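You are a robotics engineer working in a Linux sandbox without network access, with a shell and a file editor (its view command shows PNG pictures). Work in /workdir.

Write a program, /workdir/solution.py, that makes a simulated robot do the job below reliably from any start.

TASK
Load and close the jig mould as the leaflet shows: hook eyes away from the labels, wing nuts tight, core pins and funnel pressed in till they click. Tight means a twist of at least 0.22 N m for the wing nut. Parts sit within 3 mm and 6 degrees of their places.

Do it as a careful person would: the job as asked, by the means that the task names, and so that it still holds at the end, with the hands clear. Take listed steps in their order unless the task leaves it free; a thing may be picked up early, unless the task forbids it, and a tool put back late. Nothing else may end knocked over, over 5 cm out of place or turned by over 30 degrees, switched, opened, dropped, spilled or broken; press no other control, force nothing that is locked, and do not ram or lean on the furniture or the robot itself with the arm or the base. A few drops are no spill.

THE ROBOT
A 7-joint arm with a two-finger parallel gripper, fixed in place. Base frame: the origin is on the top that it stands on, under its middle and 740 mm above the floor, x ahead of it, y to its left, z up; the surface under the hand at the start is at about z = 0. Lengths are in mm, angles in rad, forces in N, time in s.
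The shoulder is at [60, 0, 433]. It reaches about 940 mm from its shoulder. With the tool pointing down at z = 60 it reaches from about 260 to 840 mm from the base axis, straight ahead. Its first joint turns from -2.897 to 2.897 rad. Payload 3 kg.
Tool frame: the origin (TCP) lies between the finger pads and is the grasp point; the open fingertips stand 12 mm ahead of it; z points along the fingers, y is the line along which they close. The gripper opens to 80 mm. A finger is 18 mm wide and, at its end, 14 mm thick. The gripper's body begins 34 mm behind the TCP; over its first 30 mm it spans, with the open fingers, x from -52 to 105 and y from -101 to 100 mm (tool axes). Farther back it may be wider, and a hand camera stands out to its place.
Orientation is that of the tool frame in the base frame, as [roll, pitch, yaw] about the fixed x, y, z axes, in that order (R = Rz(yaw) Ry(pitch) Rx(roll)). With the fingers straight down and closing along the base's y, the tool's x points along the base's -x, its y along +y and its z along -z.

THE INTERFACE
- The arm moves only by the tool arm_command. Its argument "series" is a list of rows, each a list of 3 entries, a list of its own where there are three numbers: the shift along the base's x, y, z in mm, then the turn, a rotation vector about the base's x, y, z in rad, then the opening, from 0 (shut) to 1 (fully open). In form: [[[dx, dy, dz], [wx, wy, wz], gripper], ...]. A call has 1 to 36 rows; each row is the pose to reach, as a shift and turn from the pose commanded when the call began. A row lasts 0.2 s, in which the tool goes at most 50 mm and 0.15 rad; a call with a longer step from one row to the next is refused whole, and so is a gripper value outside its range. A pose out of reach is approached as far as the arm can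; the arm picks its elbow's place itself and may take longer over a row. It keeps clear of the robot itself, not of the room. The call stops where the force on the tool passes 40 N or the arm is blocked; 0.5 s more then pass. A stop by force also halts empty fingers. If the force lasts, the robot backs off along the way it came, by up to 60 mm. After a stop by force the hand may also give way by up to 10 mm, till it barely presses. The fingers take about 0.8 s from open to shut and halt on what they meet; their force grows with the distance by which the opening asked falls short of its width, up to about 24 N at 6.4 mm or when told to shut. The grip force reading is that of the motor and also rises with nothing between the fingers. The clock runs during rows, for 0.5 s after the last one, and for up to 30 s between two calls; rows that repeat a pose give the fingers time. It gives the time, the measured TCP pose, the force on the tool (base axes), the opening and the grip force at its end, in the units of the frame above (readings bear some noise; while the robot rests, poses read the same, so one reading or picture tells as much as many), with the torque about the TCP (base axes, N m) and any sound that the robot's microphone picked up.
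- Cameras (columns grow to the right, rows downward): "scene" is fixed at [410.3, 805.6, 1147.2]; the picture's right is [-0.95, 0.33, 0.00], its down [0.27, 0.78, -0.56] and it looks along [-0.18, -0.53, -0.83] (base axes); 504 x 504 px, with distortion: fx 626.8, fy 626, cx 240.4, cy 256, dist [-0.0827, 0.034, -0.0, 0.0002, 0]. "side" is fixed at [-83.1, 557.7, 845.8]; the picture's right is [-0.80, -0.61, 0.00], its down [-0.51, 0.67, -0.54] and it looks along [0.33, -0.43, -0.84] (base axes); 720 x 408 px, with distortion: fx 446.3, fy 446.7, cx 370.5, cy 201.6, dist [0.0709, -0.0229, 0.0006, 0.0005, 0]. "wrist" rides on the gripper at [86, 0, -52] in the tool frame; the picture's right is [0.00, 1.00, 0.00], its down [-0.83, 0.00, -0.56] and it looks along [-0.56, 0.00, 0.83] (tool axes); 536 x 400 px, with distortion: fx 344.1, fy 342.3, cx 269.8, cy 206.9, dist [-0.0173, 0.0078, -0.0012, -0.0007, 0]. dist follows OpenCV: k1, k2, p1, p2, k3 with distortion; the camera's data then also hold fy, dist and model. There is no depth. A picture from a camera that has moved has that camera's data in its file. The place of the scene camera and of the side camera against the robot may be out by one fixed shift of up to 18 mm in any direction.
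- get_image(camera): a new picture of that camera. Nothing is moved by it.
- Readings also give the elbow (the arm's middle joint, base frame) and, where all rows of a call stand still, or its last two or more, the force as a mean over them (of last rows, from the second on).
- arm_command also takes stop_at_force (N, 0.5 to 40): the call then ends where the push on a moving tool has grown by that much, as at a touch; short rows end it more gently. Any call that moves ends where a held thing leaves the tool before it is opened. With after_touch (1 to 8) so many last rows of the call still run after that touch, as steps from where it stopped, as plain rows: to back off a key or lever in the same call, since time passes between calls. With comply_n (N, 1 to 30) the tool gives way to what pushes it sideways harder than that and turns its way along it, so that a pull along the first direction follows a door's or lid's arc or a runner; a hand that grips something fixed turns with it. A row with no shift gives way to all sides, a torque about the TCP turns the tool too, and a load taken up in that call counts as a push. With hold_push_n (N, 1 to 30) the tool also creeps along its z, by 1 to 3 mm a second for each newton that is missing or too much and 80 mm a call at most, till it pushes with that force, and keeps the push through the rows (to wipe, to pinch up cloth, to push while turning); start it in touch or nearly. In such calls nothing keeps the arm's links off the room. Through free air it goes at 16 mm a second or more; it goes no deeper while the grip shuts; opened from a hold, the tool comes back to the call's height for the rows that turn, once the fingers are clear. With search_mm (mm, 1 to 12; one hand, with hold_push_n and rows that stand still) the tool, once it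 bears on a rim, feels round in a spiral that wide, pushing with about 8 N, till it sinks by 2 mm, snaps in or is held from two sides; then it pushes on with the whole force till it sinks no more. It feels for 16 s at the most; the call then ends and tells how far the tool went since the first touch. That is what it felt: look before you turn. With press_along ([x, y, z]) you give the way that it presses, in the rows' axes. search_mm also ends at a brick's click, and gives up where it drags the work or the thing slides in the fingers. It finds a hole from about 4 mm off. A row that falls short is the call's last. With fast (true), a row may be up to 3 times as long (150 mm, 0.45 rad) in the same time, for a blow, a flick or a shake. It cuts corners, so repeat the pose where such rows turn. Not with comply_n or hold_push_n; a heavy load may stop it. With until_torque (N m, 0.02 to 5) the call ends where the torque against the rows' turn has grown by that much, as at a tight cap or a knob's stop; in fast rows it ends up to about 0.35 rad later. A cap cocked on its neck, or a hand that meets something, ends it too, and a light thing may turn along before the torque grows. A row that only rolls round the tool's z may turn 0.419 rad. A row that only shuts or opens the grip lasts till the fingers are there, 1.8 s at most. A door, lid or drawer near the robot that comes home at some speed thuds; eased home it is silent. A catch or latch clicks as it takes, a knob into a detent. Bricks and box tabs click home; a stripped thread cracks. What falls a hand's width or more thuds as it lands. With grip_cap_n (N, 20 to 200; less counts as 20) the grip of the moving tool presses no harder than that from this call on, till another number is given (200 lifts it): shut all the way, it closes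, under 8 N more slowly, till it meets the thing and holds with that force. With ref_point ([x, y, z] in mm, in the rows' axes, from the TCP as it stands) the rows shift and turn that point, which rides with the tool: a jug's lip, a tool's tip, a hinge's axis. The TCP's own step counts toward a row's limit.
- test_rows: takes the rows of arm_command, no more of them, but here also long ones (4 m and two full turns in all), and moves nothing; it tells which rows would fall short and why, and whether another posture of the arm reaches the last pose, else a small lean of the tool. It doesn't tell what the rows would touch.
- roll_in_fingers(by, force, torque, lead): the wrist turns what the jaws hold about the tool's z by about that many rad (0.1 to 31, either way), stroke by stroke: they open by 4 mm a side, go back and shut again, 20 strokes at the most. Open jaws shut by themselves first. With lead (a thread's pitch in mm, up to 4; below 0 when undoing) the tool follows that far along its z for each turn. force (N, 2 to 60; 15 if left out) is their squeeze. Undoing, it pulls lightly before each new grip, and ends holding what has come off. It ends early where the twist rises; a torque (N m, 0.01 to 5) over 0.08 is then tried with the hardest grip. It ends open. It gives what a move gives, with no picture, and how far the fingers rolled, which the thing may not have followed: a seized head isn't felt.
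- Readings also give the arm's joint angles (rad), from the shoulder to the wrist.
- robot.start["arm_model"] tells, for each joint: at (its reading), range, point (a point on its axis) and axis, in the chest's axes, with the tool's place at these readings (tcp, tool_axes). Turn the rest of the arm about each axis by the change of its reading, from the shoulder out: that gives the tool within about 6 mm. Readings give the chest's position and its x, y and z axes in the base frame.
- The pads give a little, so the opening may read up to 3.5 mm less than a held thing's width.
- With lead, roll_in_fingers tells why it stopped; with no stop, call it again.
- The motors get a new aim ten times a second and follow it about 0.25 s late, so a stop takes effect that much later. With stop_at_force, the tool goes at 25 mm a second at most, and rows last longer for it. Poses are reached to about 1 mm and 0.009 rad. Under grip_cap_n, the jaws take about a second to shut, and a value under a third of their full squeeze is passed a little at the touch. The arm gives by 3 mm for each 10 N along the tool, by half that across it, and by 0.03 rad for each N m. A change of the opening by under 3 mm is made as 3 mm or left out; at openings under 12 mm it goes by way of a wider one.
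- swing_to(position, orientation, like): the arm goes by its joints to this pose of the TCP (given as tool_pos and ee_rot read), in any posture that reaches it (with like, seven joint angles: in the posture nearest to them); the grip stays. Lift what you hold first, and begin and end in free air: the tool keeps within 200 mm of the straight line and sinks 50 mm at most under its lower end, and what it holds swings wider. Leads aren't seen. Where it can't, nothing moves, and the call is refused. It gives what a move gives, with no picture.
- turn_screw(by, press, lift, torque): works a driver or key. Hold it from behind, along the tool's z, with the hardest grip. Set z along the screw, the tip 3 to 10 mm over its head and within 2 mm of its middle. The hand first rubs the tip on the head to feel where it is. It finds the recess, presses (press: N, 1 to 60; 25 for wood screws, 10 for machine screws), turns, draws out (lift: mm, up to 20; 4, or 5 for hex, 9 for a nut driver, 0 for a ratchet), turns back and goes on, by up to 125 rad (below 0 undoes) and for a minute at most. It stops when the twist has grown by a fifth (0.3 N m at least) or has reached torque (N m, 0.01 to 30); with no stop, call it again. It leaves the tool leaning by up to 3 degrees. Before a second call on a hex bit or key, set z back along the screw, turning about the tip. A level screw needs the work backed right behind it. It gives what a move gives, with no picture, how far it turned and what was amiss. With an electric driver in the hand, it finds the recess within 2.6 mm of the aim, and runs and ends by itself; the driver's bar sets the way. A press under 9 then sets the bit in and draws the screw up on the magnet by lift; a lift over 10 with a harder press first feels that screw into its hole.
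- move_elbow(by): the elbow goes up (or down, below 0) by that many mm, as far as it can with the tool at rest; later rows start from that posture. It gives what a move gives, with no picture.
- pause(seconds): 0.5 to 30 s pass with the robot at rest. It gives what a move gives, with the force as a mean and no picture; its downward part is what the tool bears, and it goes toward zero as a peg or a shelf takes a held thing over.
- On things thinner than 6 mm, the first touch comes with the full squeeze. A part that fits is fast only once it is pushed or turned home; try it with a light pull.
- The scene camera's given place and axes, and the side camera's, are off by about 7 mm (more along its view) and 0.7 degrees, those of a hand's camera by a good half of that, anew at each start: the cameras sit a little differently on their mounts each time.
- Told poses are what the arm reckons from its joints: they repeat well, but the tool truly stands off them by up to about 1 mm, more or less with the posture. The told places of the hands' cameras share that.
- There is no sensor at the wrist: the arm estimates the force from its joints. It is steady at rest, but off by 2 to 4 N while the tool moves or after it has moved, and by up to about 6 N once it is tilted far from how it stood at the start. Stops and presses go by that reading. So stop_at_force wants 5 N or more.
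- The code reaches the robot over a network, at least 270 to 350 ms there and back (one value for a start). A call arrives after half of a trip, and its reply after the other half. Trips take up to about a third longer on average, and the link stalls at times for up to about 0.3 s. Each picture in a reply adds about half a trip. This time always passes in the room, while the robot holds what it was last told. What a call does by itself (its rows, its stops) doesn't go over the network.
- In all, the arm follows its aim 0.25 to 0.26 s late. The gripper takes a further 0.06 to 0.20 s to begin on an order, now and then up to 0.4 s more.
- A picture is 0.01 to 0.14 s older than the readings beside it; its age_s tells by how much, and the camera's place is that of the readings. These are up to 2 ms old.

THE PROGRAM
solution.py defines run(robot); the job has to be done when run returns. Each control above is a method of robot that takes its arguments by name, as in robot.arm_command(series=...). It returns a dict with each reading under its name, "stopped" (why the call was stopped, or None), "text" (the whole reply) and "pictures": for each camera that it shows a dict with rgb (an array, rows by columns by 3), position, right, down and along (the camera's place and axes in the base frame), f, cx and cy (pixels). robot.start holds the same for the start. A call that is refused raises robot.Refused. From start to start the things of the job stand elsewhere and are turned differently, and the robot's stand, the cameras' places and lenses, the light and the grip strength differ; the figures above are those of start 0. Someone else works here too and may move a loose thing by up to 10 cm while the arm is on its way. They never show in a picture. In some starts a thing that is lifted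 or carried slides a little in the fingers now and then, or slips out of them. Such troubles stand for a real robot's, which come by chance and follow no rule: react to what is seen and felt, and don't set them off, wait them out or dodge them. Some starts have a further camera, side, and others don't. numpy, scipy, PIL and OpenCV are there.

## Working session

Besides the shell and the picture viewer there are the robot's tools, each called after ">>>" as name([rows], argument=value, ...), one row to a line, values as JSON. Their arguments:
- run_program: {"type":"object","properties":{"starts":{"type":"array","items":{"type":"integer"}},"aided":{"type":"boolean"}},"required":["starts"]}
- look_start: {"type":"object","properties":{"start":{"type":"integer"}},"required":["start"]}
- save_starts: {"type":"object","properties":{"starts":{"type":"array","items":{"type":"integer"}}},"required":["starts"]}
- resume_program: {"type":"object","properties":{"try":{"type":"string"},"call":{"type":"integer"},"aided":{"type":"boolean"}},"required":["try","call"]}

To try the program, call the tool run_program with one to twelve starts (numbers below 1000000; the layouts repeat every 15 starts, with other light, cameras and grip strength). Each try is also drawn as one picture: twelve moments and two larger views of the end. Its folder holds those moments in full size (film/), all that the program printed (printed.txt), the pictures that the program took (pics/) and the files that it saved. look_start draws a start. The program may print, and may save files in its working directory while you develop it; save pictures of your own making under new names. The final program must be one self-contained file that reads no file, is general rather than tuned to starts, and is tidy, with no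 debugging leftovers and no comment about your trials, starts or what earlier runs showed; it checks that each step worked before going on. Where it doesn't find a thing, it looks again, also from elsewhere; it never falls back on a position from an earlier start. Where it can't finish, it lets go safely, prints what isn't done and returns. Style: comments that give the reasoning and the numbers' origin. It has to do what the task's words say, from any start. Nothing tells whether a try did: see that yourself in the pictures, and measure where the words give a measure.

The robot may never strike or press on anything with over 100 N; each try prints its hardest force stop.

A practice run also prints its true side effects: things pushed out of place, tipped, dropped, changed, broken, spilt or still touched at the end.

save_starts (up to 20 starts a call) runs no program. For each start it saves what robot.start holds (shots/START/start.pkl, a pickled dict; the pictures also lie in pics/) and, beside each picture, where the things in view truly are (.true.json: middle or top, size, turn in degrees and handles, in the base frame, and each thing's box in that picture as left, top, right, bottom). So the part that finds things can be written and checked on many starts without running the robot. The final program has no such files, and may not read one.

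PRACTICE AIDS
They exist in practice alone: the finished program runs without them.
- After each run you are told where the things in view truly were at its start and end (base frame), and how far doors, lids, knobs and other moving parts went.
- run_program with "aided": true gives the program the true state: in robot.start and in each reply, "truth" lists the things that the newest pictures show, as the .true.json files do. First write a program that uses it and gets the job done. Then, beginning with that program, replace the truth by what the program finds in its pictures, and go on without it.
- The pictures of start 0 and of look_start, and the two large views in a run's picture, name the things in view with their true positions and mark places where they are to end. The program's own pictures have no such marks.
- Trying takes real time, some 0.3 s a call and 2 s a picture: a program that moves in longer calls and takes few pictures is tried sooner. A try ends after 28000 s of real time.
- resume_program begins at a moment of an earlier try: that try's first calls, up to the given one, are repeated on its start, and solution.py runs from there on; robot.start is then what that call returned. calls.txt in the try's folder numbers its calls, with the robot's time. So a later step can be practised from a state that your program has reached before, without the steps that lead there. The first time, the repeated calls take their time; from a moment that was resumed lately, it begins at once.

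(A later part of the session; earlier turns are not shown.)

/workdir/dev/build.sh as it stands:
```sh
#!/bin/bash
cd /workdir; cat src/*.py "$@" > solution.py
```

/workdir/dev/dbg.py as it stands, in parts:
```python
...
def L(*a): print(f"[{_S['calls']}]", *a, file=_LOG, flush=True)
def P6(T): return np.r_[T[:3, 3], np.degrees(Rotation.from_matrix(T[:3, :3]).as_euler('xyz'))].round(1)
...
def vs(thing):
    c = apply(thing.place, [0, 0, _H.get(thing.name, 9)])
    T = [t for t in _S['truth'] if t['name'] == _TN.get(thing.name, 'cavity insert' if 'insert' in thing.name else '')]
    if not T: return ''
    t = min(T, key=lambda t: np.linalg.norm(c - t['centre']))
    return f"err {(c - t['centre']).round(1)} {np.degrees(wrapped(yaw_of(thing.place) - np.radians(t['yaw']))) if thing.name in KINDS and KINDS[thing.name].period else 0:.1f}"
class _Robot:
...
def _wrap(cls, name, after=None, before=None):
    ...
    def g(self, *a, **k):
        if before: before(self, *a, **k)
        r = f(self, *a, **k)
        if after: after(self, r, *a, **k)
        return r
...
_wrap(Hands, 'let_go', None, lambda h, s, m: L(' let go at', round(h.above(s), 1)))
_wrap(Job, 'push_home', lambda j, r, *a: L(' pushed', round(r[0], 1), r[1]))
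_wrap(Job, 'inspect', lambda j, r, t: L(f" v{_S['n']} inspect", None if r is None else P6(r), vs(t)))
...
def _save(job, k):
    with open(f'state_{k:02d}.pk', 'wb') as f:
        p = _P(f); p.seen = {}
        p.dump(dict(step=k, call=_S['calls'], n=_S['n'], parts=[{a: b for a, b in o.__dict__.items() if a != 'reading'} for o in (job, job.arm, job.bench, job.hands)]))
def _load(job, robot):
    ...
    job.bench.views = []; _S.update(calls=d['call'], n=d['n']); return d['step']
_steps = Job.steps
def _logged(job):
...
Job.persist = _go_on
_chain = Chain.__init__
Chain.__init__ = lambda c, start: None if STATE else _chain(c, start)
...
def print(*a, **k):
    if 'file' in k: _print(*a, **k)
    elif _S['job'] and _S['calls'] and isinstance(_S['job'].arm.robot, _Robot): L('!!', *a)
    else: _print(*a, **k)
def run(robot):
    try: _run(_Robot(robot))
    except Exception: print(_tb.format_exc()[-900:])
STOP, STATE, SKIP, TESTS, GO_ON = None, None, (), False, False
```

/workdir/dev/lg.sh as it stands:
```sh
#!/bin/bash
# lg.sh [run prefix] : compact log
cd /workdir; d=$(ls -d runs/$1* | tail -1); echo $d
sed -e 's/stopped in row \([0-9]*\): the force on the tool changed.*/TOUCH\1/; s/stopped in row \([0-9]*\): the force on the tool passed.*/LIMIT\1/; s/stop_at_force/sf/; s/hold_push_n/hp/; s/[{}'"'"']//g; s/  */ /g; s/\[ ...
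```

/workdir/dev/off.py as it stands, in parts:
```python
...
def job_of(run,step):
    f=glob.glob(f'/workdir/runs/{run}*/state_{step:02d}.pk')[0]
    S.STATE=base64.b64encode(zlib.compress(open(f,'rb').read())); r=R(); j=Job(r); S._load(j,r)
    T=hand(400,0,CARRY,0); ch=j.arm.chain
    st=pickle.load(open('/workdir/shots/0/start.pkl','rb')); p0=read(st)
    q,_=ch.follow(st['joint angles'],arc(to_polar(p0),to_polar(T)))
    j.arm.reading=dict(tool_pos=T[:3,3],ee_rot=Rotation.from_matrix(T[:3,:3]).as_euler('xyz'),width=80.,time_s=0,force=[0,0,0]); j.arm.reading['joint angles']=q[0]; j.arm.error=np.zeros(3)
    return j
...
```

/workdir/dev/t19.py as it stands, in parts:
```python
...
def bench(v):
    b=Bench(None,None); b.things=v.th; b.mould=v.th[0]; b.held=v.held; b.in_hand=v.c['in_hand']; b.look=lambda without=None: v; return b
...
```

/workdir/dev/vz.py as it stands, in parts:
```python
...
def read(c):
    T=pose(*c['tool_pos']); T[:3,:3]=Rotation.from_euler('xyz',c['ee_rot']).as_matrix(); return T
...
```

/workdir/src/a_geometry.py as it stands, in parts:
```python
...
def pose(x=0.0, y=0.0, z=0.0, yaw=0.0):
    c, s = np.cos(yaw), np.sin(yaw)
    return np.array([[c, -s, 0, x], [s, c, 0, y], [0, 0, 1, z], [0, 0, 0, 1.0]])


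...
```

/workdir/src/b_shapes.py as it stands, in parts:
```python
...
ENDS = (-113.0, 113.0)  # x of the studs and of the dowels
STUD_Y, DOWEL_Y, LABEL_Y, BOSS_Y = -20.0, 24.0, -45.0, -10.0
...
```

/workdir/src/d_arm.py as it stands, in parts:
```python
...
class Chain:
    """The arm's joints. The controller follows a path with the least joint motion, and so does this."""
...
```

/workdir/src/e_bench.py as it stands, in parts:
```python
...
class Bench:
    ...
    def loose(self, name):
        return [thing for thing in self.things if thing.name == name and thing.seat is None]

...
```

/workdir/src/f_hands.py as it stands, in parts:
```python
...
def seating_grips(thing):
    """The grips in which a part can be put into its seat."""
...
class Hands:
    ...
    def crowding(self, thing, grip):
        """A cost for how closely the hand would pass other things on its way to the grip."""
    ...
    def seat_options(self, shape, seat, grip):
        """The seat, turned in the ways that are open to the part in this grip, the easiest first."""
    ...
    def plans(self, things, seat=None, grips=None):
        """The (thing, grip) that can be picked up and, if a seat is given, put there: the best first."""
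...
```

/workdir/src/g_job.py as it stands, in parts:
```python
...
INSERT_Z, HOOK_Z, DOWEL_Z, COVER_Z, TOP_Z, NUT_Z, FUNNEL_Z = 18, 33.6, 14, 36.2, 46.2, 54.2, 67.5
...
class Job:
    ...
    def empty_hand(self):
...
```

```bash
cd /workdir && cat dev/ed.py dev/vz.py dev/ev.sh dev/seg.sh && python - <<'P'
import re
p='/workdir/dev/dbg.py'; s=open(p).read()
s=s.replace("_wrap(Job, 'push_home', lambda j, r, *a: L(' pushed', round(r[0], 1), r[1]))","_wrap(Job, 'push_home', lambda j, r, *a: L(' pushed', round(r, 1), j.arm.clicked))")
a=s.index("_steps = Job.steps"); b=s.index("_chain = Chain.__init__")
s=s[:a]+'''_wrap(Bench, 'find_again', lambda b, r, t: L(f" v{_S['n']} refound", t.name, P6(t.place), vs(t), 'cpu', round(_tm.process_time() - _S['t0'])), lambda b, t: L(f" v{_S['n']} seek", t.name, t.middle))
_wrap(Hands, 'set_aside', None, lambda h, roll, w: L(' set aside', roll))
_wrap(Hands, 'set_down', None, lambda h, p: L(' set down', P6(p)))
_wrap(Hands, 'close_on', lambda h, r, t, g, *a: L(' closed', t.name, 'w', h.arm.width, 'of', g.width))
_steps = Job.steps
def _logged(job):
    first = _load(job, job.arm.robot) if STATE else 0
    S = [(k, s) for k, s in enumerate(_steps(job))][first:STOP]
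    _S['todo'] = [(k, s[0]) for k, s in S if k not in SKIP]
    return [s for k, s in S if k not in SKIP]
Job.steps = _logged
_persist = Job.persist
def _go_on(job, *a):
    k, name = _S['todo'].pop(0); _save(job, k); _S['k'] = k
    L('==', k, name, 't', job.arm.reading['time_s'], 'cpu', round(_tm.process_time() - _S['t0']), 'wall', round(_tm.time() - _S['w0']), _tm.strftime('%H:%M') if k < 1 else '')
    if not GO_ON: return _persist(job, *a)
    try: _persist(job, *a)
    except Exception as e:
        L('!! FAILED', repr(e), _tb.format_exc()[-500:] if not isinstance(e, Trouble) else '')
        try: job.empty_hand()
        except Exception as e: L('!! FAILED to empty', repr(e)); job.bench.held = None
Job.persist = _go_on
'''+s[b:]
s=s.replace("""    except Exception: print(_tb.format_exc()[-900:])""","""    except Exception: print(_tb.format_exc()[-1200:])
    L('== end t', _S['job'].arm.reading['time_s'], 'cpu', round(_tm.process_time() - _S['t0']), 'wall', round(_tm.time() - _S['w0']))""")
open(p,'w').write(s)
P
ls shots | tr '\n' ' '; ls shots/1; ls runs | tail -8; cat dev/off2.py dev/off3.py | head -80
```

```text
def sub(f,a,b,n=1):
    f='/workdir/'+f; s=open(f).read(); assert s.count(a)>=1,(f,a); open(f,'w').write(s.replace(a,b) if n==0 else s.replace(a,b,n))
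def cut(f,a,b,new):
    f='/workdir/'+f; s=open(f).read(); i=s.index(a); j=s.index(b,i+1) if b else len(s); open(f,'w').write(s[:i]+new+s[j:])
import os,sys,pickle,glob,time; sys.path.insert(0,'/workdir')
import solution as S
from solution import *
np.set_printoptions(precision=2,suppress=True,linewidth=180)
NOM=np.eye(4); NOM[:3,:3]=np.array([[0,1,0],[-.827,0,-.5622],[-.5622,0,.827]]).T; NOM[:3,3]=[86.2,0,-51.9]
def told(c):
    T=np.eye(4); u,_,v=np.linalg.svd(np.array([c['right'],c['down'],c['along']]).T); T[:3,:3]=u@v; T[:3,3]=c['position']; return T
def read(c):
    T=pose(*c['tool_pos']); T[:3,:3]=Rotation.from_euler('xyz',c['ee_rot']).as_matrix(); return T
_W={}
def woodof(d,v):
    if d not in _W:
        F=sorted(glob.glob(d+'/t?.pkl')) or sorted(glob.glob('/workdir/runs/005_start0/[wni]*.pkl'))
        _W[d]=np.median(np.concatenate([chroma(np.log(pickle.load(open(f,'rb'))['rgb'][::4,::4]+14.)).reshape(-1,2) for f in F]),0)
    return _W[d]
def load(f,mount=None,src='cam'):
    c=pickle.load(open(f,'rb'))
    if 'pictures' in c: c=c['pictures']['wrist']
    v=View(c,told(c)@inverse(NOM) if src=='cam' else read(c),c.get('width',80),NOM if mount is None else mount,None); v.name=f; v.wood=woodof(os.path.dirname(f),v); return v
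def truths(d):
    T={}
    for f in glob.glob(d+'/*.pkl'):
        for t in pickle.load(open(f,'rb')).get('truth') or []: T[(t['name'],tuple(t['centre'][:2]))]=t
    return list(T.values())
def tpose(t,z=None): return pose(*t['centre'][:2],t['foot_top_z'][0] if z is None else z,np.radians(t['yaw']))
def P6(T): return np.r_[T[:3,3],np.degrees(Rotation.from_matrix(T[:3,:3]).as_euler('xyz'))]
def draw(v,items,k=3,crop=True,pad=14,text=None):
    im=cv2.resize(v.picture['rgb'][:,:,::-1],None,fx=k,fy=k,interpolation=cv2.INTER_CUBIC); im=(255*(im/255.)**0.7).astype(np.uint8); U=[]
    for shape,place in items:
        e=v.visible_edges(shape,place,next((t for t in v.things if t.place is place),None)); uv=v.pixels(apply(place,e[:,:3])); U.append(uv)
        for a,b in uv: cv2.circle(im,(int((a+.5)*k),int((b+.5)*k)),1,(0,255,0),-1)
    U=np.vstack(U) if U else []
    if crop and len(U):
        lo=np.clip(U.min(0)-pad,0,[535,399])*k; hi=np.clip(U.max(0)+pad,0,[535,399])*k; im=im[int(lo[1]):int(hi[1])+1,int(lo[0]):int(hi[0])+1].copy()
    if text: cv2.putText(im,text,(2,12),0,.42,(0,255,255))
    return im
def tile(ims,out='/workdir/view/m1.png',W=1900):
    rows=[];cur=[];w=0
    for im in ims:
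        im=im[:,:W]
        if w+im.shape[1]>W: rows.append(cur);cur=[];w=0
        cur.append(im);w+=im.shape[1]
    rows.append(cur); o=[]
    for r in rows:
        h=max(i.shape[0] for i in r); x=np.hstack([np.pad(i,((0,h-i.shape[0]),(0,0),(0,0))) for i in r]); o.append(np.pad(x,((0,2),(0,W-x.shape[1]),(0,0))))
    cv2.imwrite(out,np.vstack(o))
DIRS=sorted(glob.glob('/workdir/runs/029*')+glob.glob('/workdir/runs/031*'))
SHAPES={'rack':RACK,**{k:v.shape for k,v in KINDS.items()}}
def ld(run,n):
    f=glob.glob(f'/workdir/runs/{run}*/v{n:03d}.pkl')[0]; c=pickle.load(open(f,'rb'))
    th=[]
    for name,place,seat,held,wo in c['things']:
        t=Thing(name,SHAPES[name],place); t.seat=seat; t.held=held; t.wo=wo; th.append(t)
    v=View(c,c['tool'],c['width'],c['mount'],c['wood'],[t for t in th if not t.wo]); v.th=th; v.c=c
    v.held=next((t for t in th if t.held),None); v.wo=next((t for t in th if t.wo),None); return v
#!/bin/bash
# ev.sh prefix : events of each run
cd /workdir; for d in runs/$1*; do echo "## $d $(grep '==' $d/log.txt | tail -1)"; grep '==\|!!' $d/log.txt | awk '/==/{s=$3} /!!/{print "  s" s, $0}' | sed 's/!! //; s/Trying again: //; s/; the commanded pose.*//' | cut -c1-${W:-130}; done
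seg () 
{ 
    W=${W:-150} dev/lg.sh $1 | awk -v a="== $2 " -v b="== $3 " 'index($0,b){exit} index($0,a){f=1} f'
}
0 1 10 11 12 13 14 15 2 3 4 5 6 7 8 9 pics
start.pkl
045_start77
045_start85
046_start103
046_start91
046_start92
046_start96
046_start97
046_start99
from off import *
import off
def why(job,t,grip):
    b=job.bench
    names=['body1','body2','back','cam','wrist']+['f']*6
    solids=np.vstack([HAND,finger_boxes(grip.opening)])
    poses=between(grip.way(t)[0],grip.way(t)[1:],20)
    obs=[('plate',STAND[:1]),('col',STAND[1:])]+[(o.name,moved(o.place,o.shape.boxes)) for o in b.things if o is not t]
    out=[]
    for n,s in zip(names,solids):
        S=np.vstack([moved(p,s[None]) for p in poses])
        for on,o in obs:
            g=gap(S,o)
            if g<2.5: out.append((round(g,1),n,on))
    return sorted(set(out))[:2]
if __name__=='__main__':
  for k in range(15):
    job=bench_for(k); b=job.bench; h=job.hands
    for nm,seat in (('red insert',pose(-72,0,18)),('hook',pose(72,-3,33.6)),('dowel',pose(113,24,14)),('washer',pose(113,-20,46)),('wing nut',pose(113,-20,54))):
        for t in b.loose(nm):
            p=next((p for p in h.plans([t],seat) if h.in_reach(t.place@p[1].place)),None)
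            if p is None or p[1].cost>.45:
                print(k,nm,t.place[:2,3].round(),round(np.degrees(yaw_of(t.place))),'NONE' if p is None else 'costly')
                if nm=='hook' or nm=='wing nut':
                    for g in GRIPS[t.shape]: print('     ',why(job,t,g),h.in_reach(t.place@g.place))
from off import *
for k in range(15):
    job=bench_for(k); b=job.bench; h=job.hands
    b.things=[t for t in b.things if t.name!='leaflet']
    def co(plans,shift=(0,0)):
        for t,g in itertools.islice(plans,10):
            if h.in_reach(t.place@g.place): 
                print('      slide',np.round(shift),'touch',g.place[:3,3].round(),'yaw',round(np.degrees(yaw_of(t.place@g.place))),'lean',to_polar(g.place)[5].round(2),g.opening,f'{time.time()-t0:.0f}s'); raise StopIteration
    h.come_over=co
    for nm,seat in (('red insert',pose(-72,0,18)),('hook',pose(72,-3,33.6)),('wing nut',pose(113,-20,54))):
        bad=[t for t in b.loose(nm) if next((p for p in h.plans([t],seat) if h.in_reach(t.place@p[1].place)),None) is None]
        if nm=='hook' and bad:
            b.things=[t for t in b.things if t.name!='hook' or t in bad]
            if not b.loose('rack'): print(k,'no rack'); continue
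        for t in ([b.loose('rack')[0]] if nm=='hook' and bad else bad):
            print(k,t.name,t.place[:2,3].round(),round(np.degrees(yaw_of(t.place)))); t0=time.time()
            try: h.make_room(t,bad if nm=='hook' else [t],seat)
            except StopIteration: pass
            except Exception as e: print('     ',repr(e),f'{time.time()-t0:.0f}s')
```

```bash
cd /workdir && sed -i "s/SHAPES={'rack':RACK,/SHAPES={'rack':RACK,'holder':HOLDER,/" dev/vz.py && dev/build.sh dev/dbg.py && echo "TRIES = 4" >> solution.py && python -c "import solution"
```

```text
(no output)
```

>>> run_program(starts=[106,107,109,111,112,114], aided=true)

```text
start 106: the program ran to its end; ended at 1813 s after 1136 calls; force stops 1, the hardest at 40 N; side effects: none; picture: runs/047_start106/film.png
truly, at the start (base frame, mm): mould base middle [245.0, 65.0, 32.0], turned -90.0 degrees; cavity insert middle [105.0, 227.0, 9.0], turned -86.0 degrees; heavy jig hook middle [102.0, -178.0, 19.0], turned -60.0 degrees; cavity insert middle [376.0, 261.0, 9.0], turned -106.0 degrees; heavy jig hook middle [126.0, -220.0, 19.0], turned -60.0 degrees; cavity insert middle [328.0, 361.0, 9.0], turned -87.0 degrees; heavy jig hook middle [150.0, -262.0, 19.0], turned -60.0 degrees; cavity insert middle [234.0, 242.0, 9.0], turned -93.0 degrees; heavy jig hook middle [174.0, -303.0, 19.0], turned -60.0 degrees; dowel pin middle [361.0, -151.0, 27.0], turned -90.0 degrees; dowel pin middle [361.0, -199.0, 27.0], turned -90.0 degrees; mould cover middle [388.0, 69.0, 16.0], turned -86.0 degrees; thick washer middle [217.0, 313.0, 4.0], turned -116.0 degrees; thick washer middle [136.0, 312.0, 4.0], turned -93.0 degrees; wing nut middle [345.0, 434.0, 11.0],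 turned -39.0 degrees; wing nut middle [431.0, 371.0, 11.0], turned -137.0 degrees
truly, at the end (base frame, mm): mould base middle [270.0, 72.0, 32.0], turned -93.0 degrees; cavity insert middle [274.0, 144.0, 27.0], turned -93.0 degrees; cavity insert middle [272.0, 96.0, 27.0], turned -93.0 degrees; cavity insert middle [270.0, 48.0, 27.0], turned -93.0 degrees; cavity insert middle [267.0, 0.0, 27.0], turned -93.0 degrees; dowel pin middle [289.0, -42.0, 34.0], turned 121.0 degrees; dowel pin middle [300.0, 184.0, 34.0], turned 144.0 degrees; mould cover middle [271.0, 73.0, 52.0], turned -93.0 degrees; thick washer middle [256.0, 185.0, 50.0], turned -8.0 degrees; thick washer middle [246.0, -40.0, 50.0], turned -27.0 degrees; wing nut middle [245.0, -40.0, 64.0], turned -92.0 degrees; wing nut middle [256.0, 186.0, 65.0], turned -3.0 degrees; core pin middle [291.0, 5.0, 49.0], turned -71.0 degrees; core pin middle [294.0, 53.0, 49.0], turned 132.0 degrees; core pin middle [298.0, 148.0, 49.0], turned 131.0 degrees; core pin middle [296.0, 101.0, 49.0], turned 133.0 degrees

start 107: the program ran to its end; ended at 998 s after 648 calls; force stops 0; side effects: none; picture: runs/047_start107/film.png
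truly, at the start (base frame, mm): mould base middle [290.0, -57.0, 32.0], turned -135.0 degrees; cavity insert middle [312.0, 174.0, 9.0], turned -152.0 degrees; heavy jig hook middle [204.0, -223.0, 19.0], turned -135.0 degrees; cavity insert middle [516.0, 19.0, 9.0], turned -152.0 degrees; heavy jig hook middle [170.0, -257.0, 19.0], turned -135.0 degrees; cavity insert middle [504.0, 131.0, 9.0], turned -144.0 degrees; heavy jig hook middle [136.0, -291.0, 19.0], turned -135.0 degrees; cavity insert middle [281.0, 100.0, 9.0], turned -157.0 degrees; heavy jig hook middle [102.0, -325.0, 19.0], turned -135.0 degrees; dowel pin middle [284.0, -345.0, 27.0], turned -122.0 degrees; dowel pin middle [259.0, -386.0, 27.0], turned -122.0 degrees; mould cover middle [399.0, -150.0, 16.0], turned -127.0 degrees; thick washer middle [391.0, 232.0, 4.0], turned -106.0 degrees; thick washer middle [550.0, 234.0, 4.0], turned -167.0 degrees; wing nut middle [593.0, 106.0, 11.0], turned -77.0 degrees; wing nut middle [609.0, 220.0, 11.0], turned -131.0 degrees
truly, at the end (base frame, mm): mould base middle [291.0, -56.0, 32.0], turned -135.0 degrees; cavity insert middle [342.0, -5.0, 27.0], turned -135.0 degrees; heavy jig hook middle [341.0, -3.0, 35.0], turned -135.0 degrees; cavity insert middle [308.0, -39.0, 27.0], turned -135.0 degrees; heavy jig hook middle [306.0, -37.0, 35.0], turned -135.0 degrees; cavity insert middle [274.0, -73.0, 27.0], turned -135.0 degrees; heavy jig hook middle [238.0, -105.0, 35.0], turned -134.0 degrees; cavity insert middle [240.0, -107.0, 27.0], turned -135.0 degrees; heavy jig hook middle [273.0, -71.0, 35.0], turned -135.0 degrees; dowel pin middle [285.0, -345.0, 27.0], turned -122.0 degrees; dowel pin middle [259.0, -386.0, 27.0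], turned -122.0 degrees; mould cover middle [399.0, -150.0, 16.0], turned -127.0 degrees; thick washer middle [391.0, 232.0, 4.0], turned -106.0 degrees; thick washer middle [550.0, 234.0, 4.0], turned -167.0 degrees; wing nut middle [593.0, 106.0, 11.0], turned -77.0 degrees; wing nut middle [609.0, 220.0, 11.0], turned -131.0 degrees
solution.py:2433: UserWarning: Gimbal lock detected. Setting third angle to zero since it is not possible to uniquely determine all angles.
  if after: after(self, r, *a, **k)

start 109: the program ran to its end; ended at 1113 s after 664 calls; force stops 1, the hardest at 40 N; side effects: none; picture: runs/047_start109/film.png
truly, at the start (base frame, mm): mould base middle [245.0, 65.0, 32.0], turned -90.0 degrees; cavity insert middle [100.0, 276.0, 9.0], turned -113.0 degrees; heavy jig hook middle [224.0, -165.0, 19.0], turned -104.0 degrees; cavity insert middle [315.0, 228.0, 9.0], turned -92.0 degrees; heavy jig hook middle [212.0, -212.0, 19.0], turned -104.0 degrees; cavity insert middle [259.0, 352.0, 9.0], turned -104.0 degrees; heavy jig hook middle [201.0, -258.0, 19.0], turned -104.0 degrees; cavity insert middle [204.0, 260.0, 9.0], turned -90.0 degrees; heavy jig hook middle [190.0, -305.0, 19.0], turned -104.0 degrees; dowel pin middle [422.0, -194.0, 27.0], turned -118.0 degrees; dowel pin middle [399.0, -236.0, 27.0], turned -118.0 degrees; mould cover middle [358.0, 60.0, 16.0], turned -88.0 degrees; thick washer middle [104.0, 431.0, 4.0], turned -87.0 degrees; thick washer middle [381.0, 349.0, 4.0], turned -110.0 degrees; wing nut middle [290.0, 476.0, 11.0], turned -38.0 degrees; wing nut middle [470.0, 388.0, 11.0], turned -144.0 degrees
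truly, at the end (base frame, mm): mould base middle [245.0, 66.0, 32.0], turned -90.0 degrees; cavity insert middle [245.0, 138.0, 27.0], turned -91.0 degrees; heavy jig hook middle [242.0, 91.0, 35.0], turned -90.0 degrees; cavity insert middle [245.0, 90.0, 27.0], turned -90.0 degrees; heavy jig hook middle [242.0, 138.0, 35.0], turned -90.0 degrees; cavity insert middle [245.0, 43.0, 27.0], turned -90.0 degrees; heavy jig hook middle [243.0, 43.0, 35.0], turned -90.0 degrees; cavity insert middle [245.0, -6.0, 27.0], turned -90.0 degrees; heavy jig hook middle [242.0, -6.0, 35.0], turned -90.0 degrees; dowel pin middle [269.0, 179.0, 34.0], turned 84.0 degrees; dowel pin middle [399.0, -236.0, 27.0], turned -118.0 degrees; mould cover middle [358.0, 60.0, 16.0], turned -88.0 degrees; thick washer middle [104.0, 431.0, 4.0], turned -87.0 degrees; thick washer middle [381.0, 349.0, 4.0], turned -110.0 degrees; wing nut middle [290.0, 476.0, 11.0], turned -38.0 degrees; wing nut middle [470.0, 388.0, 11.0], turned -144.0 degrees

start 111: the program ran to its end; ended at 780 s after 512 calls; force stops 1, the hardest at 40 N; side effects: none; picture: runs/047_start111/film.png
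truly, at the start (base frame, mm): mould base middle [245.0, -335.0, 32.0], turned -90.0 degrees; cavity insert middle [185.0, -48.0, 9.0], turned -91.0 degrees; heavy jig hook middle [91.0, -550.0, 19.0], turned -78.0 degrees; cavity insert middle [415.0, -170.0, 9.0], turned -117.0 degrees; heavy jig hook middle [101.0, -597.0, 19.0], turned -78.0 degrees; cavity insert middle [358.0, -60.0, 9.0], turned -56.0 degrees; heavy jig hook middle [111.0, -644.0, 19.0], turned -78.0 degrees; cavity insert middle [269.0, -163.0, 9.0], turned -95.0 degrees; heavy jig hook middle [121.0, -691.0, 19.0], turned -78.0 degrees; dowel pin middle [452.0, -564.0, 27.0], turned -117.0 degrees; dowel pin middle [430.0, -607.0, 27.0], turned -117.0 degrees; mould cover middle [439.0, -348.0, 16.0], turned -90.0 degrees; thick washer middle [280.0, -92.0, 4.0], turned -57.0 degrees; thick washer middle [216.0, 30.0, 4.0], turned -123.0 degrees; wing nut middle [298.0, 53.0, 11.0], turned -93.0 degrees; wing nut middle [272.0, -39.0, 11.0], turned -155.0 degrees
truly, at the end (base frame, mm): mould base middle [245.0, -335.0, 32.0], turned -90.0 degrees; cavity insert middle [245.0, -263.0, 27.0], turned -90.0 degrees; heavy jig hook middle [242.0, -359.0, 35.0], turned -90.0 degrees; cavity insert middle [245.0, -311.0, 27.0], turned -91.0 degrees; heavy jig hook middle [243.0, -311.0, 35.0], turned -90.0 degrees; cavity insert middle [245.0, -359.0, 27.0], turned -89.0 degrees; heavy jig hook middle [243.0, -263.0, 35.0], turned -91.0 degrees; cavity insert middle [245.0, -407.0, 27.0], turned -90.0 degrees; heavy jig hook middle [243.0, -407.0, 35.0], turned -92.0 degrees; dowel pin middle [452.0, -564.0, 27.0], turned -117.0 degrees; dowel pin middle [430.0, -607.0, 27.0], turned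 -117.0 degrees; mould cover middle [439.0, -348.0, 16.0], turned -90.0 degrees; thick washer middle [280.0, -92.0, 4.0], turned -57.0 degrees; thick washer middle [216.0, 30.0, 4.0], turned -123.0 degrees; wing nut middle [298.0, 53.0, 11.0], turned -93.0 degrees; wing nut middle [272.0, -39.0, 11.0], turned -155.0 degrees
solution.py:2433: UserWarning: Gimbal lock detected. Setting third angle to zero since it is not possible to uniquely determine all angles.
  if after: after(self, r, *a, **k)

start 112: the program ran to its end; ended at 1183 s after 751 calls; force stops 0; side effects: none; picture: runs/047_start112/film.png
truly, at the start (base frame, mm): mould base middle [245.0, -335.0, 32.0], turned -90.0 degrees; cavity insert middle [182.0, -32.0, 9.0], turned -95.0 degrees; heavy jig hook middle [93.0, -539.0, 19.0], turned -64.0 degrees; cavity insert middle [391.0, -113.0, 9.0], turned -81.0 degrees; heavy jig hook middle [114.0, -582.0, 19.0], turned -64.0 degrees; cavity insert middle [345.0, -49.0, 9.0], turned -84.0 degrees; heavy jig hook middle [135.0, -625.0, 19.0], turned -64.0 degrees; cavity insert middle [92.0, -219.0, 9.0], turned -69.0 degrees; heavy jig hook middle [157.0, -668.0, 19.0], turned -64.0 degrees; dowel pin middle [372.0, -569.0, 27.0], turned -57.0 degrees; dowel pin middle [398.0, -610.0, 27.0], turned -57.0 degrees; mould cover middle [415.0, -333.0, 16.0], turned -80.0 degrees; thick washer middle [263.0, -92.0, 4.0], turned -66.0 degrees; thick washer middle [258.0, -6.0, 4.0], turned -88.0 degrees; wing nut middle [233.0, 77.0, 11.0], turned -47.0 degrees; wing nut middle [392.0, 68.0, 11.0], turned -155.0 degrees
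truly, at the end (base frame, mm): mould base middle [245.0, -335.0, 32.0], turned -90.0 degrees; cavity insert middle [245.0, -263.0, 28.0], turned -90.0 degrees; heavy jig hook middle [242.0, -407.0, 36.0], turned -90.0 degrees; cavity insert middle [245.0, -311.0, 27.0], turned -90.0 degrees; heavy jig hook middle [243.0, -359.0, 35.0], turned -90.0 degrees; cavity insert middle [245.0, -359.0, 27.0], turned -90.0 degrees; heavy jig hook middle [243.0, -311.0, 35.0], turned -90.0 degrees; cavity insert middle [245.0, -407.0, 29.0], turned -90.0 degrees; heavy jig hook middle [241.0, -264.0, 35.0], turned -89.0 degrees; dowel pin middle [372.0, -569.0, 27.0], turned -57.0 degrees; dowel pin middle [398.0, -610.0, 27.0], turned -57.0 degrees; mould cover middle [415.0, -333.0, 16.0], turned -80.0 degrees; thick washer middle [263.0, -92.0, 4.0], turned -66.0 degrees; thick washer middle [258.0, -6.0, 4.0], turned -88.0 degrees; wing nut middle [233.0, 77.0, 11.0], turned -47.0 degrees; wing nut middle [392.0, 68.0, 11.0], turned -155.0 degrees
solution.py:2433: UserWarning: Gimbal lock detected. Setting third angle to zero since it is not possible to uniquely determine all angles.
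  if after: after(self, r, *a, **k)

start 114: the program ran to its end; ended at 1717 s after 1057 calls; force stops 2, the hardest at 49 N; side effects: none; picture: runs/047_start114/film.png
truly, at the start (base frame, mm): mould base middle [245.0, -35.0, 32.0], turned -90.0 degrees; cavity insert middle [135.0, 249.0, 9.0], turned -80.0 degrees; heavy jig hook middle [83.0, -195.0, 19.0], turned -82.0 degrees; cavity insert middle [391.0, 157.0, 9.0], turned -72.0 degrees; heavy jig hook middle [90.0, -242.0, 19.0], turned -82.0 degrees; cavity insert middle [349.0, 228.0, 9.0], turned -114.0 degrees; heavy jig hook middle [97.0, -290.0, 19.0], turned -82.0 degrees; cavity insert middle [187.0, 127.0, 9.0], turned -89.0 degrees; heavy jig hook middle [103.0, -337.0, 19.0], turned -82.0 degrees; dowel pin middle [418.0, -258.0, 27.0], turned -92.0 degrees; dowel pin middle [416.0, -306.0, 27.0], turned -92.0 degrees; mould cover middle [407.0, -48.0, 16.0], turned -94.0 degrees; thick washer middle [211.0, 258.0, 4.0], turned -76.0 degrees; thick washer middle [283.0, 290.0, 4.0], turned -89.0 degrees; wing nut middle [241.0, 375.0, 11.0], turned -42.0 degrees; wing nut middle [420.0, 344.0, 11.0], turned -85.0 degrees
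truly, at the end (base frame, mm): mould base middle [248.0, -37.0, 32.0], turned -90.0 degrees; heavy jig hook middle [246.0, -108.0, 35.0], turned -89.0 degrees; cavity insert middle [248.0, -13.0, 27.0], turned -90.0 degrees; heavy jig hook middle [244.0, -60.0, 35.0], turned -90.0 degrees; cavity insert middle [249.0, -61.0, 27.0], turned -90.0 degrees; heavy jig hook middle [244.0, -13.0, 35.0], turned -90.0 degrees; cavity insert middle [248.0, -109.0, 27.0], turned -90.0 degrees; heavy jig hook middle [245.0, 36.0, 35.0], turned -90.0 degrees; dowel pin middle [272.0, -150.0, 34.0], turned 110.0 degrees; dowel pin middle [272.0, 76.0, 34.0], turned 127.0 degrees; mould cover middle [249.0, -37.0, 52.0], turned -90.0 degrees; thick washer middle [228.0, -151.0, 50.0], turned -147.0 degrees; thick washer middle [228.0, 76.0, 50.0], turned 46.0 degrees; wing nut middle [228.0, -150.0, 64.0], turned -61.0 degrees; wing nut middle [228.0, 76.0, 65.0], turned -25.0 degrees; core pin middle [272.0, -56.0, 49.0], turned 131.0 degrees
```

```bash
cd /workdir && W=170 dev/ev.sh 047; for d in runs/047*; do echo $d; cat $d/printed.txt | tail -5 | cut -c1-250; done
```

```text
## runs/047_start106 [1136] == end t 1813.1 cpu 125 wall 2762
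  s32 [1136] The mould is loaded and closed.
## runs/047_start107 [648] == end t 997.6 cpu 170 wall 913
  s1 [53] DROP red insert at [305.4, 186.9, 99.1] t 102.6 
  s1 [53] the arm stopped in row 4: the held thing left the tool.
  s2 [121] DROP blue insert at [509.5, 31.4, 43.9] t 213.3 
  s2 [121] the arm stopped in row 1: the held thing left the tool.
  s10 [381] DROP dowel at [259.6, -386.5, 62.7] t 617.2 
  s10 [381] the arm stopped in row 1: the held thing left the tool.
  s10 [449] the dowel is not where it was.
  s10 [551] the fingers did not close on the dowel.
  s10 [644] Gave up on dowel 1: no way to the dowel.
  s10 [648] Not done: dowel 1, dowel 2, checking hook 1, checking hook 2, checking hook 3, checking hook 4, the cover, drawing the mould out, washer 1, washer 2, wing nut
## runs/047_start109 [664] == end t 1112.8 cpu 191 wall 1021
  s4 [229] the fingers did not close on the green insert.
  s5 [358] the hook does not lie in its place.
  s5 [380] the fingers touched something on their way to the hook.
  s5 [404] the fingers did not close on the hook.
  s11 [660] no way to the dowel.
  s11 [660] no way to the dowel.
  s11 [660] no way to the dowel.
  s11 [660] Gave up on dowel 2: no way to the dowel.
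  s11 [664] Not done: dowel 2, checking hook 1, checking hook 2, checking hook 3, checking hook 4, the cover, drawing the mould out, washer 1, washer 2, wing nut 1, runni
## runs/047_start111 [512] == end t 780.3 cpu 108 wall 747
  s4 [228] the green insert is not where it was.
  s10 [508] no way to the dowel.
  s10 [508] no way to the dowel.
  s10 [508] no way to the dowel.
  s10 [508] Gave up on dowel 1: no way to the dowel.
  s10 [512] Not done: dowel 1, dowel 2, checking hook 1, checking hook 2, checking hook 3, checking hook 4, the cover, drawing the mould out, washer 1, washer 2, wing nut
## runs/047_start112 [751] == end t 1182.5 cpu 213 wall 1070
  s2 [118] DROP blue insert at [347.7, -185.5, 115.3] t 187.9 
  s2 [118] the arm stopped in row 5: the held thing left the tool.
  s2 [319] DROP blue insert at [447.1, -123.3, 115.3] t 544.4 
  s2 [319] the arm stopped in row 6: the held thing left the tool.
  s8 [592] the fingers touched something on their way to the hook.
  s10 [747] no way to the dowel.
  s10 [747] no way to the dowel.
  s10 [747] no way to the dowel.
  s10 [747] Gave up on dowel 1: no way to the dowel.
  s10 [751] Not done: dowel 1, dowel 2, checking hook 1, checking hook 2, checking hook 3, checking hook 4, the cover, drawing the mould out, washer 1, washer 2, wing nut
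## runs/047_start114 [1057] == end t 1716.6 cpu 130 wall 2379
  s1 [74] no way to the seat of the red insert.
  s32 [1057] The mould is loaded and closed.
runs/047_start106
runs/047_start107
solution.py:2433: UserWarning: Gimbal lock detected. Setting third angle to zero since it is not possible to uniquely determine all angles.
  if after: after(self, r, *a, **k)
runs/047_start109
runs/047_start111
solution.py:2433: UserWarning: Gimbal lock detected. Setting third angle to zero since it is not possible to uniquely determine all angles.
  if after: after(self, r, *a, **k)
runs/047_start112
solution.py:2433: UserWarning: Gimbal lock detected. Setting third angle to zero since it is not possible to uniquely determine all angles.
  if after: after(self, r, *a, **k)
runs/047_start114
```

```bash
cd /workdir && . dev/seg.sh; seg 047_start111 10 99 | head -30; seg 047_start109 10 99 | head -60; cd dev; cat > t31.py <<'P'
from off import *
j=job_of(sys.argv[1],int(sys.argv[2])); b,h=j.bench,j.hands
for t in b.things: print(t.name,P6(t.place).round(),t.seat is not None,t.fallen,t.astray)
seat=pose(ENDS[int(sys.argv[3])],DOWEL_Y,DOWEL_Z)
for t in b.loose('dowel'):
    G=seating_grips(t); print(len(G), sum(h.crowding(t,g)<np.inf for g in G), sum(bool(h.seat_options(t.shape,seat,g.place)) for g in G[:20]))
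print([(P6(g.place)) for t,g in itertools.islice(h.plans(b.loose('dowel'),seat),3)])
P
python t31.py 047_start111 10 0
```

```text
[449] == 10 dowel 1 t 686.0 cpu 82 wall 675 
[449] v78 seek dowel [429.81 -605.98 27.]
[508] v97 refound dowel [531.8 -541. 5.9 -176.8 90. 0.] err [59.8 24.2 -21.1] 0.0 cpu 107
[508] !! Trying again: no way to the dowel.
[508] !! Trying again: no way to the dowel.
[508] !! Trying again: no way to the dowel.
[508] !! Gave up on dowel 1: no way to the dowel.
[512] !! Not done: dowel 1, dowel 2, checking hook 1, checking hook 2, checking hook 3, checking hook 4, the cover, drawing the mould out, washer 1, w
[512] == end t 780.3 cpu 108 wall 747
[536] == 10 dowel 1 t 898.5 cpu 162 wall 839 
[536] v100 seek dowel [420.12 -193.22 27.]
[549] v103 refound dowel [421.1 -193.5 6.9 0. 0. 3.9] err [-0.9 0.5 -0.1] 0.0 cpu 166
[554] v104 measure dowel True err [-0.5 0.9 -0.1] 0.0
[556] v105 measure dowel True err [-0.3 1.5 -0.1] 0.0
[558] cmd sf: 7 z 52.0 F [0.0, -0.9, 0.0] T 0.06 w 30.4 
[559] cmd sf: 6 z 44.2 F [-0.5, -1.0, 0.5] T 0.15 w 30.4 
[560] closed dowel w 11.2 of 11.2
[562] picked dowel [0. 0. 37. 180. 0. 180.] w 11.2 q [-0.46 0.39 -0.01 2.64 0.1 0.11 -0.75]
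[567] v106 held 0.77 [-0.1 0. 0.2 0.4 0.6 0.] err [-0.5 0.4 -0.3] 0.0
[567] v106 mould 0.91 [244.56 66.68 -0.39] -90.05
[570] v107 held 0.83 [0.2 -0. 0.1 0.7 0.7 0.] err [-0.4 0.3 -0.] 0.0
[570] v107 mould 0.9 [244.3 66.81 -0.09] -90.24
[571] cmd sf: 6 z 62.1 F [0.1, -0.5, -1.1] T 0.07 w 11.2 TOUCH7
[572] cmd hp: 14, search_mm: 3 z 55.6 F [0.2, -2.6, 0.3] T 0.1 w 11.2 stopped in row 5: it sank and bears again, or is held from t
[573] cmd hp: 20 z 52.7 F [-0.9, -2.9, 17.8] T 0.02 w 11.2 
[573] let go at 1.7
[581] cmd sf: 6 z 68.7 F [0.0, -1.4, 0.5] T 0.06 w 0.0 TOUCH13
[582] cmd hp: 30 z 66.2 F [-0.8, -2.6, 32.1] T 0.12 w 0.0 
[584] pushed 0.3 False
[584] == 11 dowel 2 t 992.1 cpu 168 wall 939 
[584] v107 seek dowel [398.75 -234.97 27.]
[589] swing [-0.154, 0.393, 0.421, 2.628, 2.327, -0.225, 0.525]
[590] swing [-0.079, 0.396, 0.29, 2.578, 2.581, -0.22, 0.225]
[594] swing [-0.915, 0.635, 0.417, 2.08, 2.646, -0.52, -0.642]
[597] swing [-0.906, 0.51, 0.403, 2.313, 2.642, -0.4, -0.984]
[601] swing [-0.918, 0.632, 0.422, 2.086, 2.634, -0.522, -1.421]
[604] swing [-0.906, 0.51, 0.41, 2.316, 2.627, -0.401, -1.752]
[608] swing [-0.915, 0.634, 0.419, 2.08, 2.644, -0.524, -2.213]
[611] swing [-0.817, 0.372, 0.56, 2.632, 2.346, -0.269, -1.592]
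[617] swing [-0.572, 0.356, 0.454, 2.615, 2.477, -0.253, -1.969]
[623] swing [-0.744, 0.382, 0.684, 2.681, 2.15, -0.29, -2.381]
[624] swing [-0.571, 0.367, 0.456, 2.608, 2.471, -0.264, -2.745]
[633] swing [-1.375, 0.48, 0.97, 2.751, 1.829, -0.408, -3.218]
[640] swing [-1.148, 0.394, 0.728, 2.681, 2.119, -0.304, -1.157]
[641] swing [-1.356, 0.473, 0.951, 2.745, 1.84, -0.398, -0.878]
[651] swing [-1.203, 0.356, 0.428, 2.606, 2.525, -0.251, 1.251]
[657] swing [-1.185, 0.499, 0.344, 2.309, 2.702, -0.386, 0.588]
[660] v119 refound dowel [467.8 -119. 24.3 150.2 56.1 -41.3] err [51.4 119.1 -12.4] 0.0 cpu 190
[660] !! Trying again: no way to the dowel.
[660] !! Trying again: no way to the dowel.
[660] !! Trying again: no way to the dowel.
[660] !! Gave up on dowel 2: no way to the dowel.
[661] cmd z 213.4 F [1.2, -0.9, -0.4] T -0.06 w 79.7 out of reach, approached as fa
[662] cmd z 217.0 F [0.8, -1.6, -0.2] T -0.04 w 79.7 out of reach, approached as fa
[663] cmd z 219.1 F [0.7, -1.6, -0.5] T -0.06 w 79.7 out of reach, approached as fa
[664] cmd z 221.8 F [0.7, -1.5, -0.4] T -0.22 w 79.7 out of reach, approached as fa
[664] !! Not done: dowel 2, checking hook 1, checking hook 2, checking hook 3, checking hook 4, the cover, drawing the mould out, washer 1, washer 2, 
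[664] == end t 1112.8 cpu 191 wall 1021
mould base [ 245. -334.    1.    0.    0.  -90.] False False False
leaflet [ 510. -329.    0.    0.   -0.  -94.] False False False
red insert [ 246. -262.   19.    0.    0.  -90.] True False False
blue insert [ 246. -310.   19.    0.    0.  -90.] True False False
yellow insert [ 245. -358.   19.    0.    0.  -90.] True False False
rack [ 106. -619.   -0.   -0.    0.  -78.] False False False
cover [ 440. -347.   -0.   -0.    0.  -90.] False False False
green insert [ 246. -406.   19.    0.    0.  -90.] True False False
core pin [ 337. -666.   18.   -0.   -0.   -0.] False False False
core pin [ 359. -623.   18.   -0.   -0.    0.] False False False
core pin [ 403. -538.   18.   -0.   -0.    0.] False False False
core pin [ 381. -580.   18.   -0.   -0.   -0.] False False False
wing nut [273. -38.  -0.  -0.   0.  24.] False False False
wing nut [298.  54.  -0.   0.   0.  88.] False False False
washer [217.  30.  -0.  -0.   0.   0.] False False False
washer [280. -91.  -0.  -0.   0.   0.] False False False
hook [ 242. -358.   34.    0.    0.  -90.] True False False
hook [ 243. -262.   34.    0.    0.  -90.] True False False
hook [ 243. -406.   34.    0.    0.  -90.] True False False
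hook [ 243. -310.   34.    0.    0.  -90.] True False False
funnel [ 397. -670.   18.   -0.   -0.   -0.] False False False
holder [ 395. -615.    0.    0.    0.   62.] False False False
dowel [ 430. -606.    7.   -0.    0.   -0.] False True True
dowel [ 452. -563.    7.   -0.    0.   -0.] False True True
80 70 20
80 46 20
[array([  0. ,   0. ,  37. , 180. ,   0. , 112.5]), array([  0.,   0.,  37., 180.,   0., 135.]), array([  0.,   0.,  37., 180.,   0.,  90.])]
```

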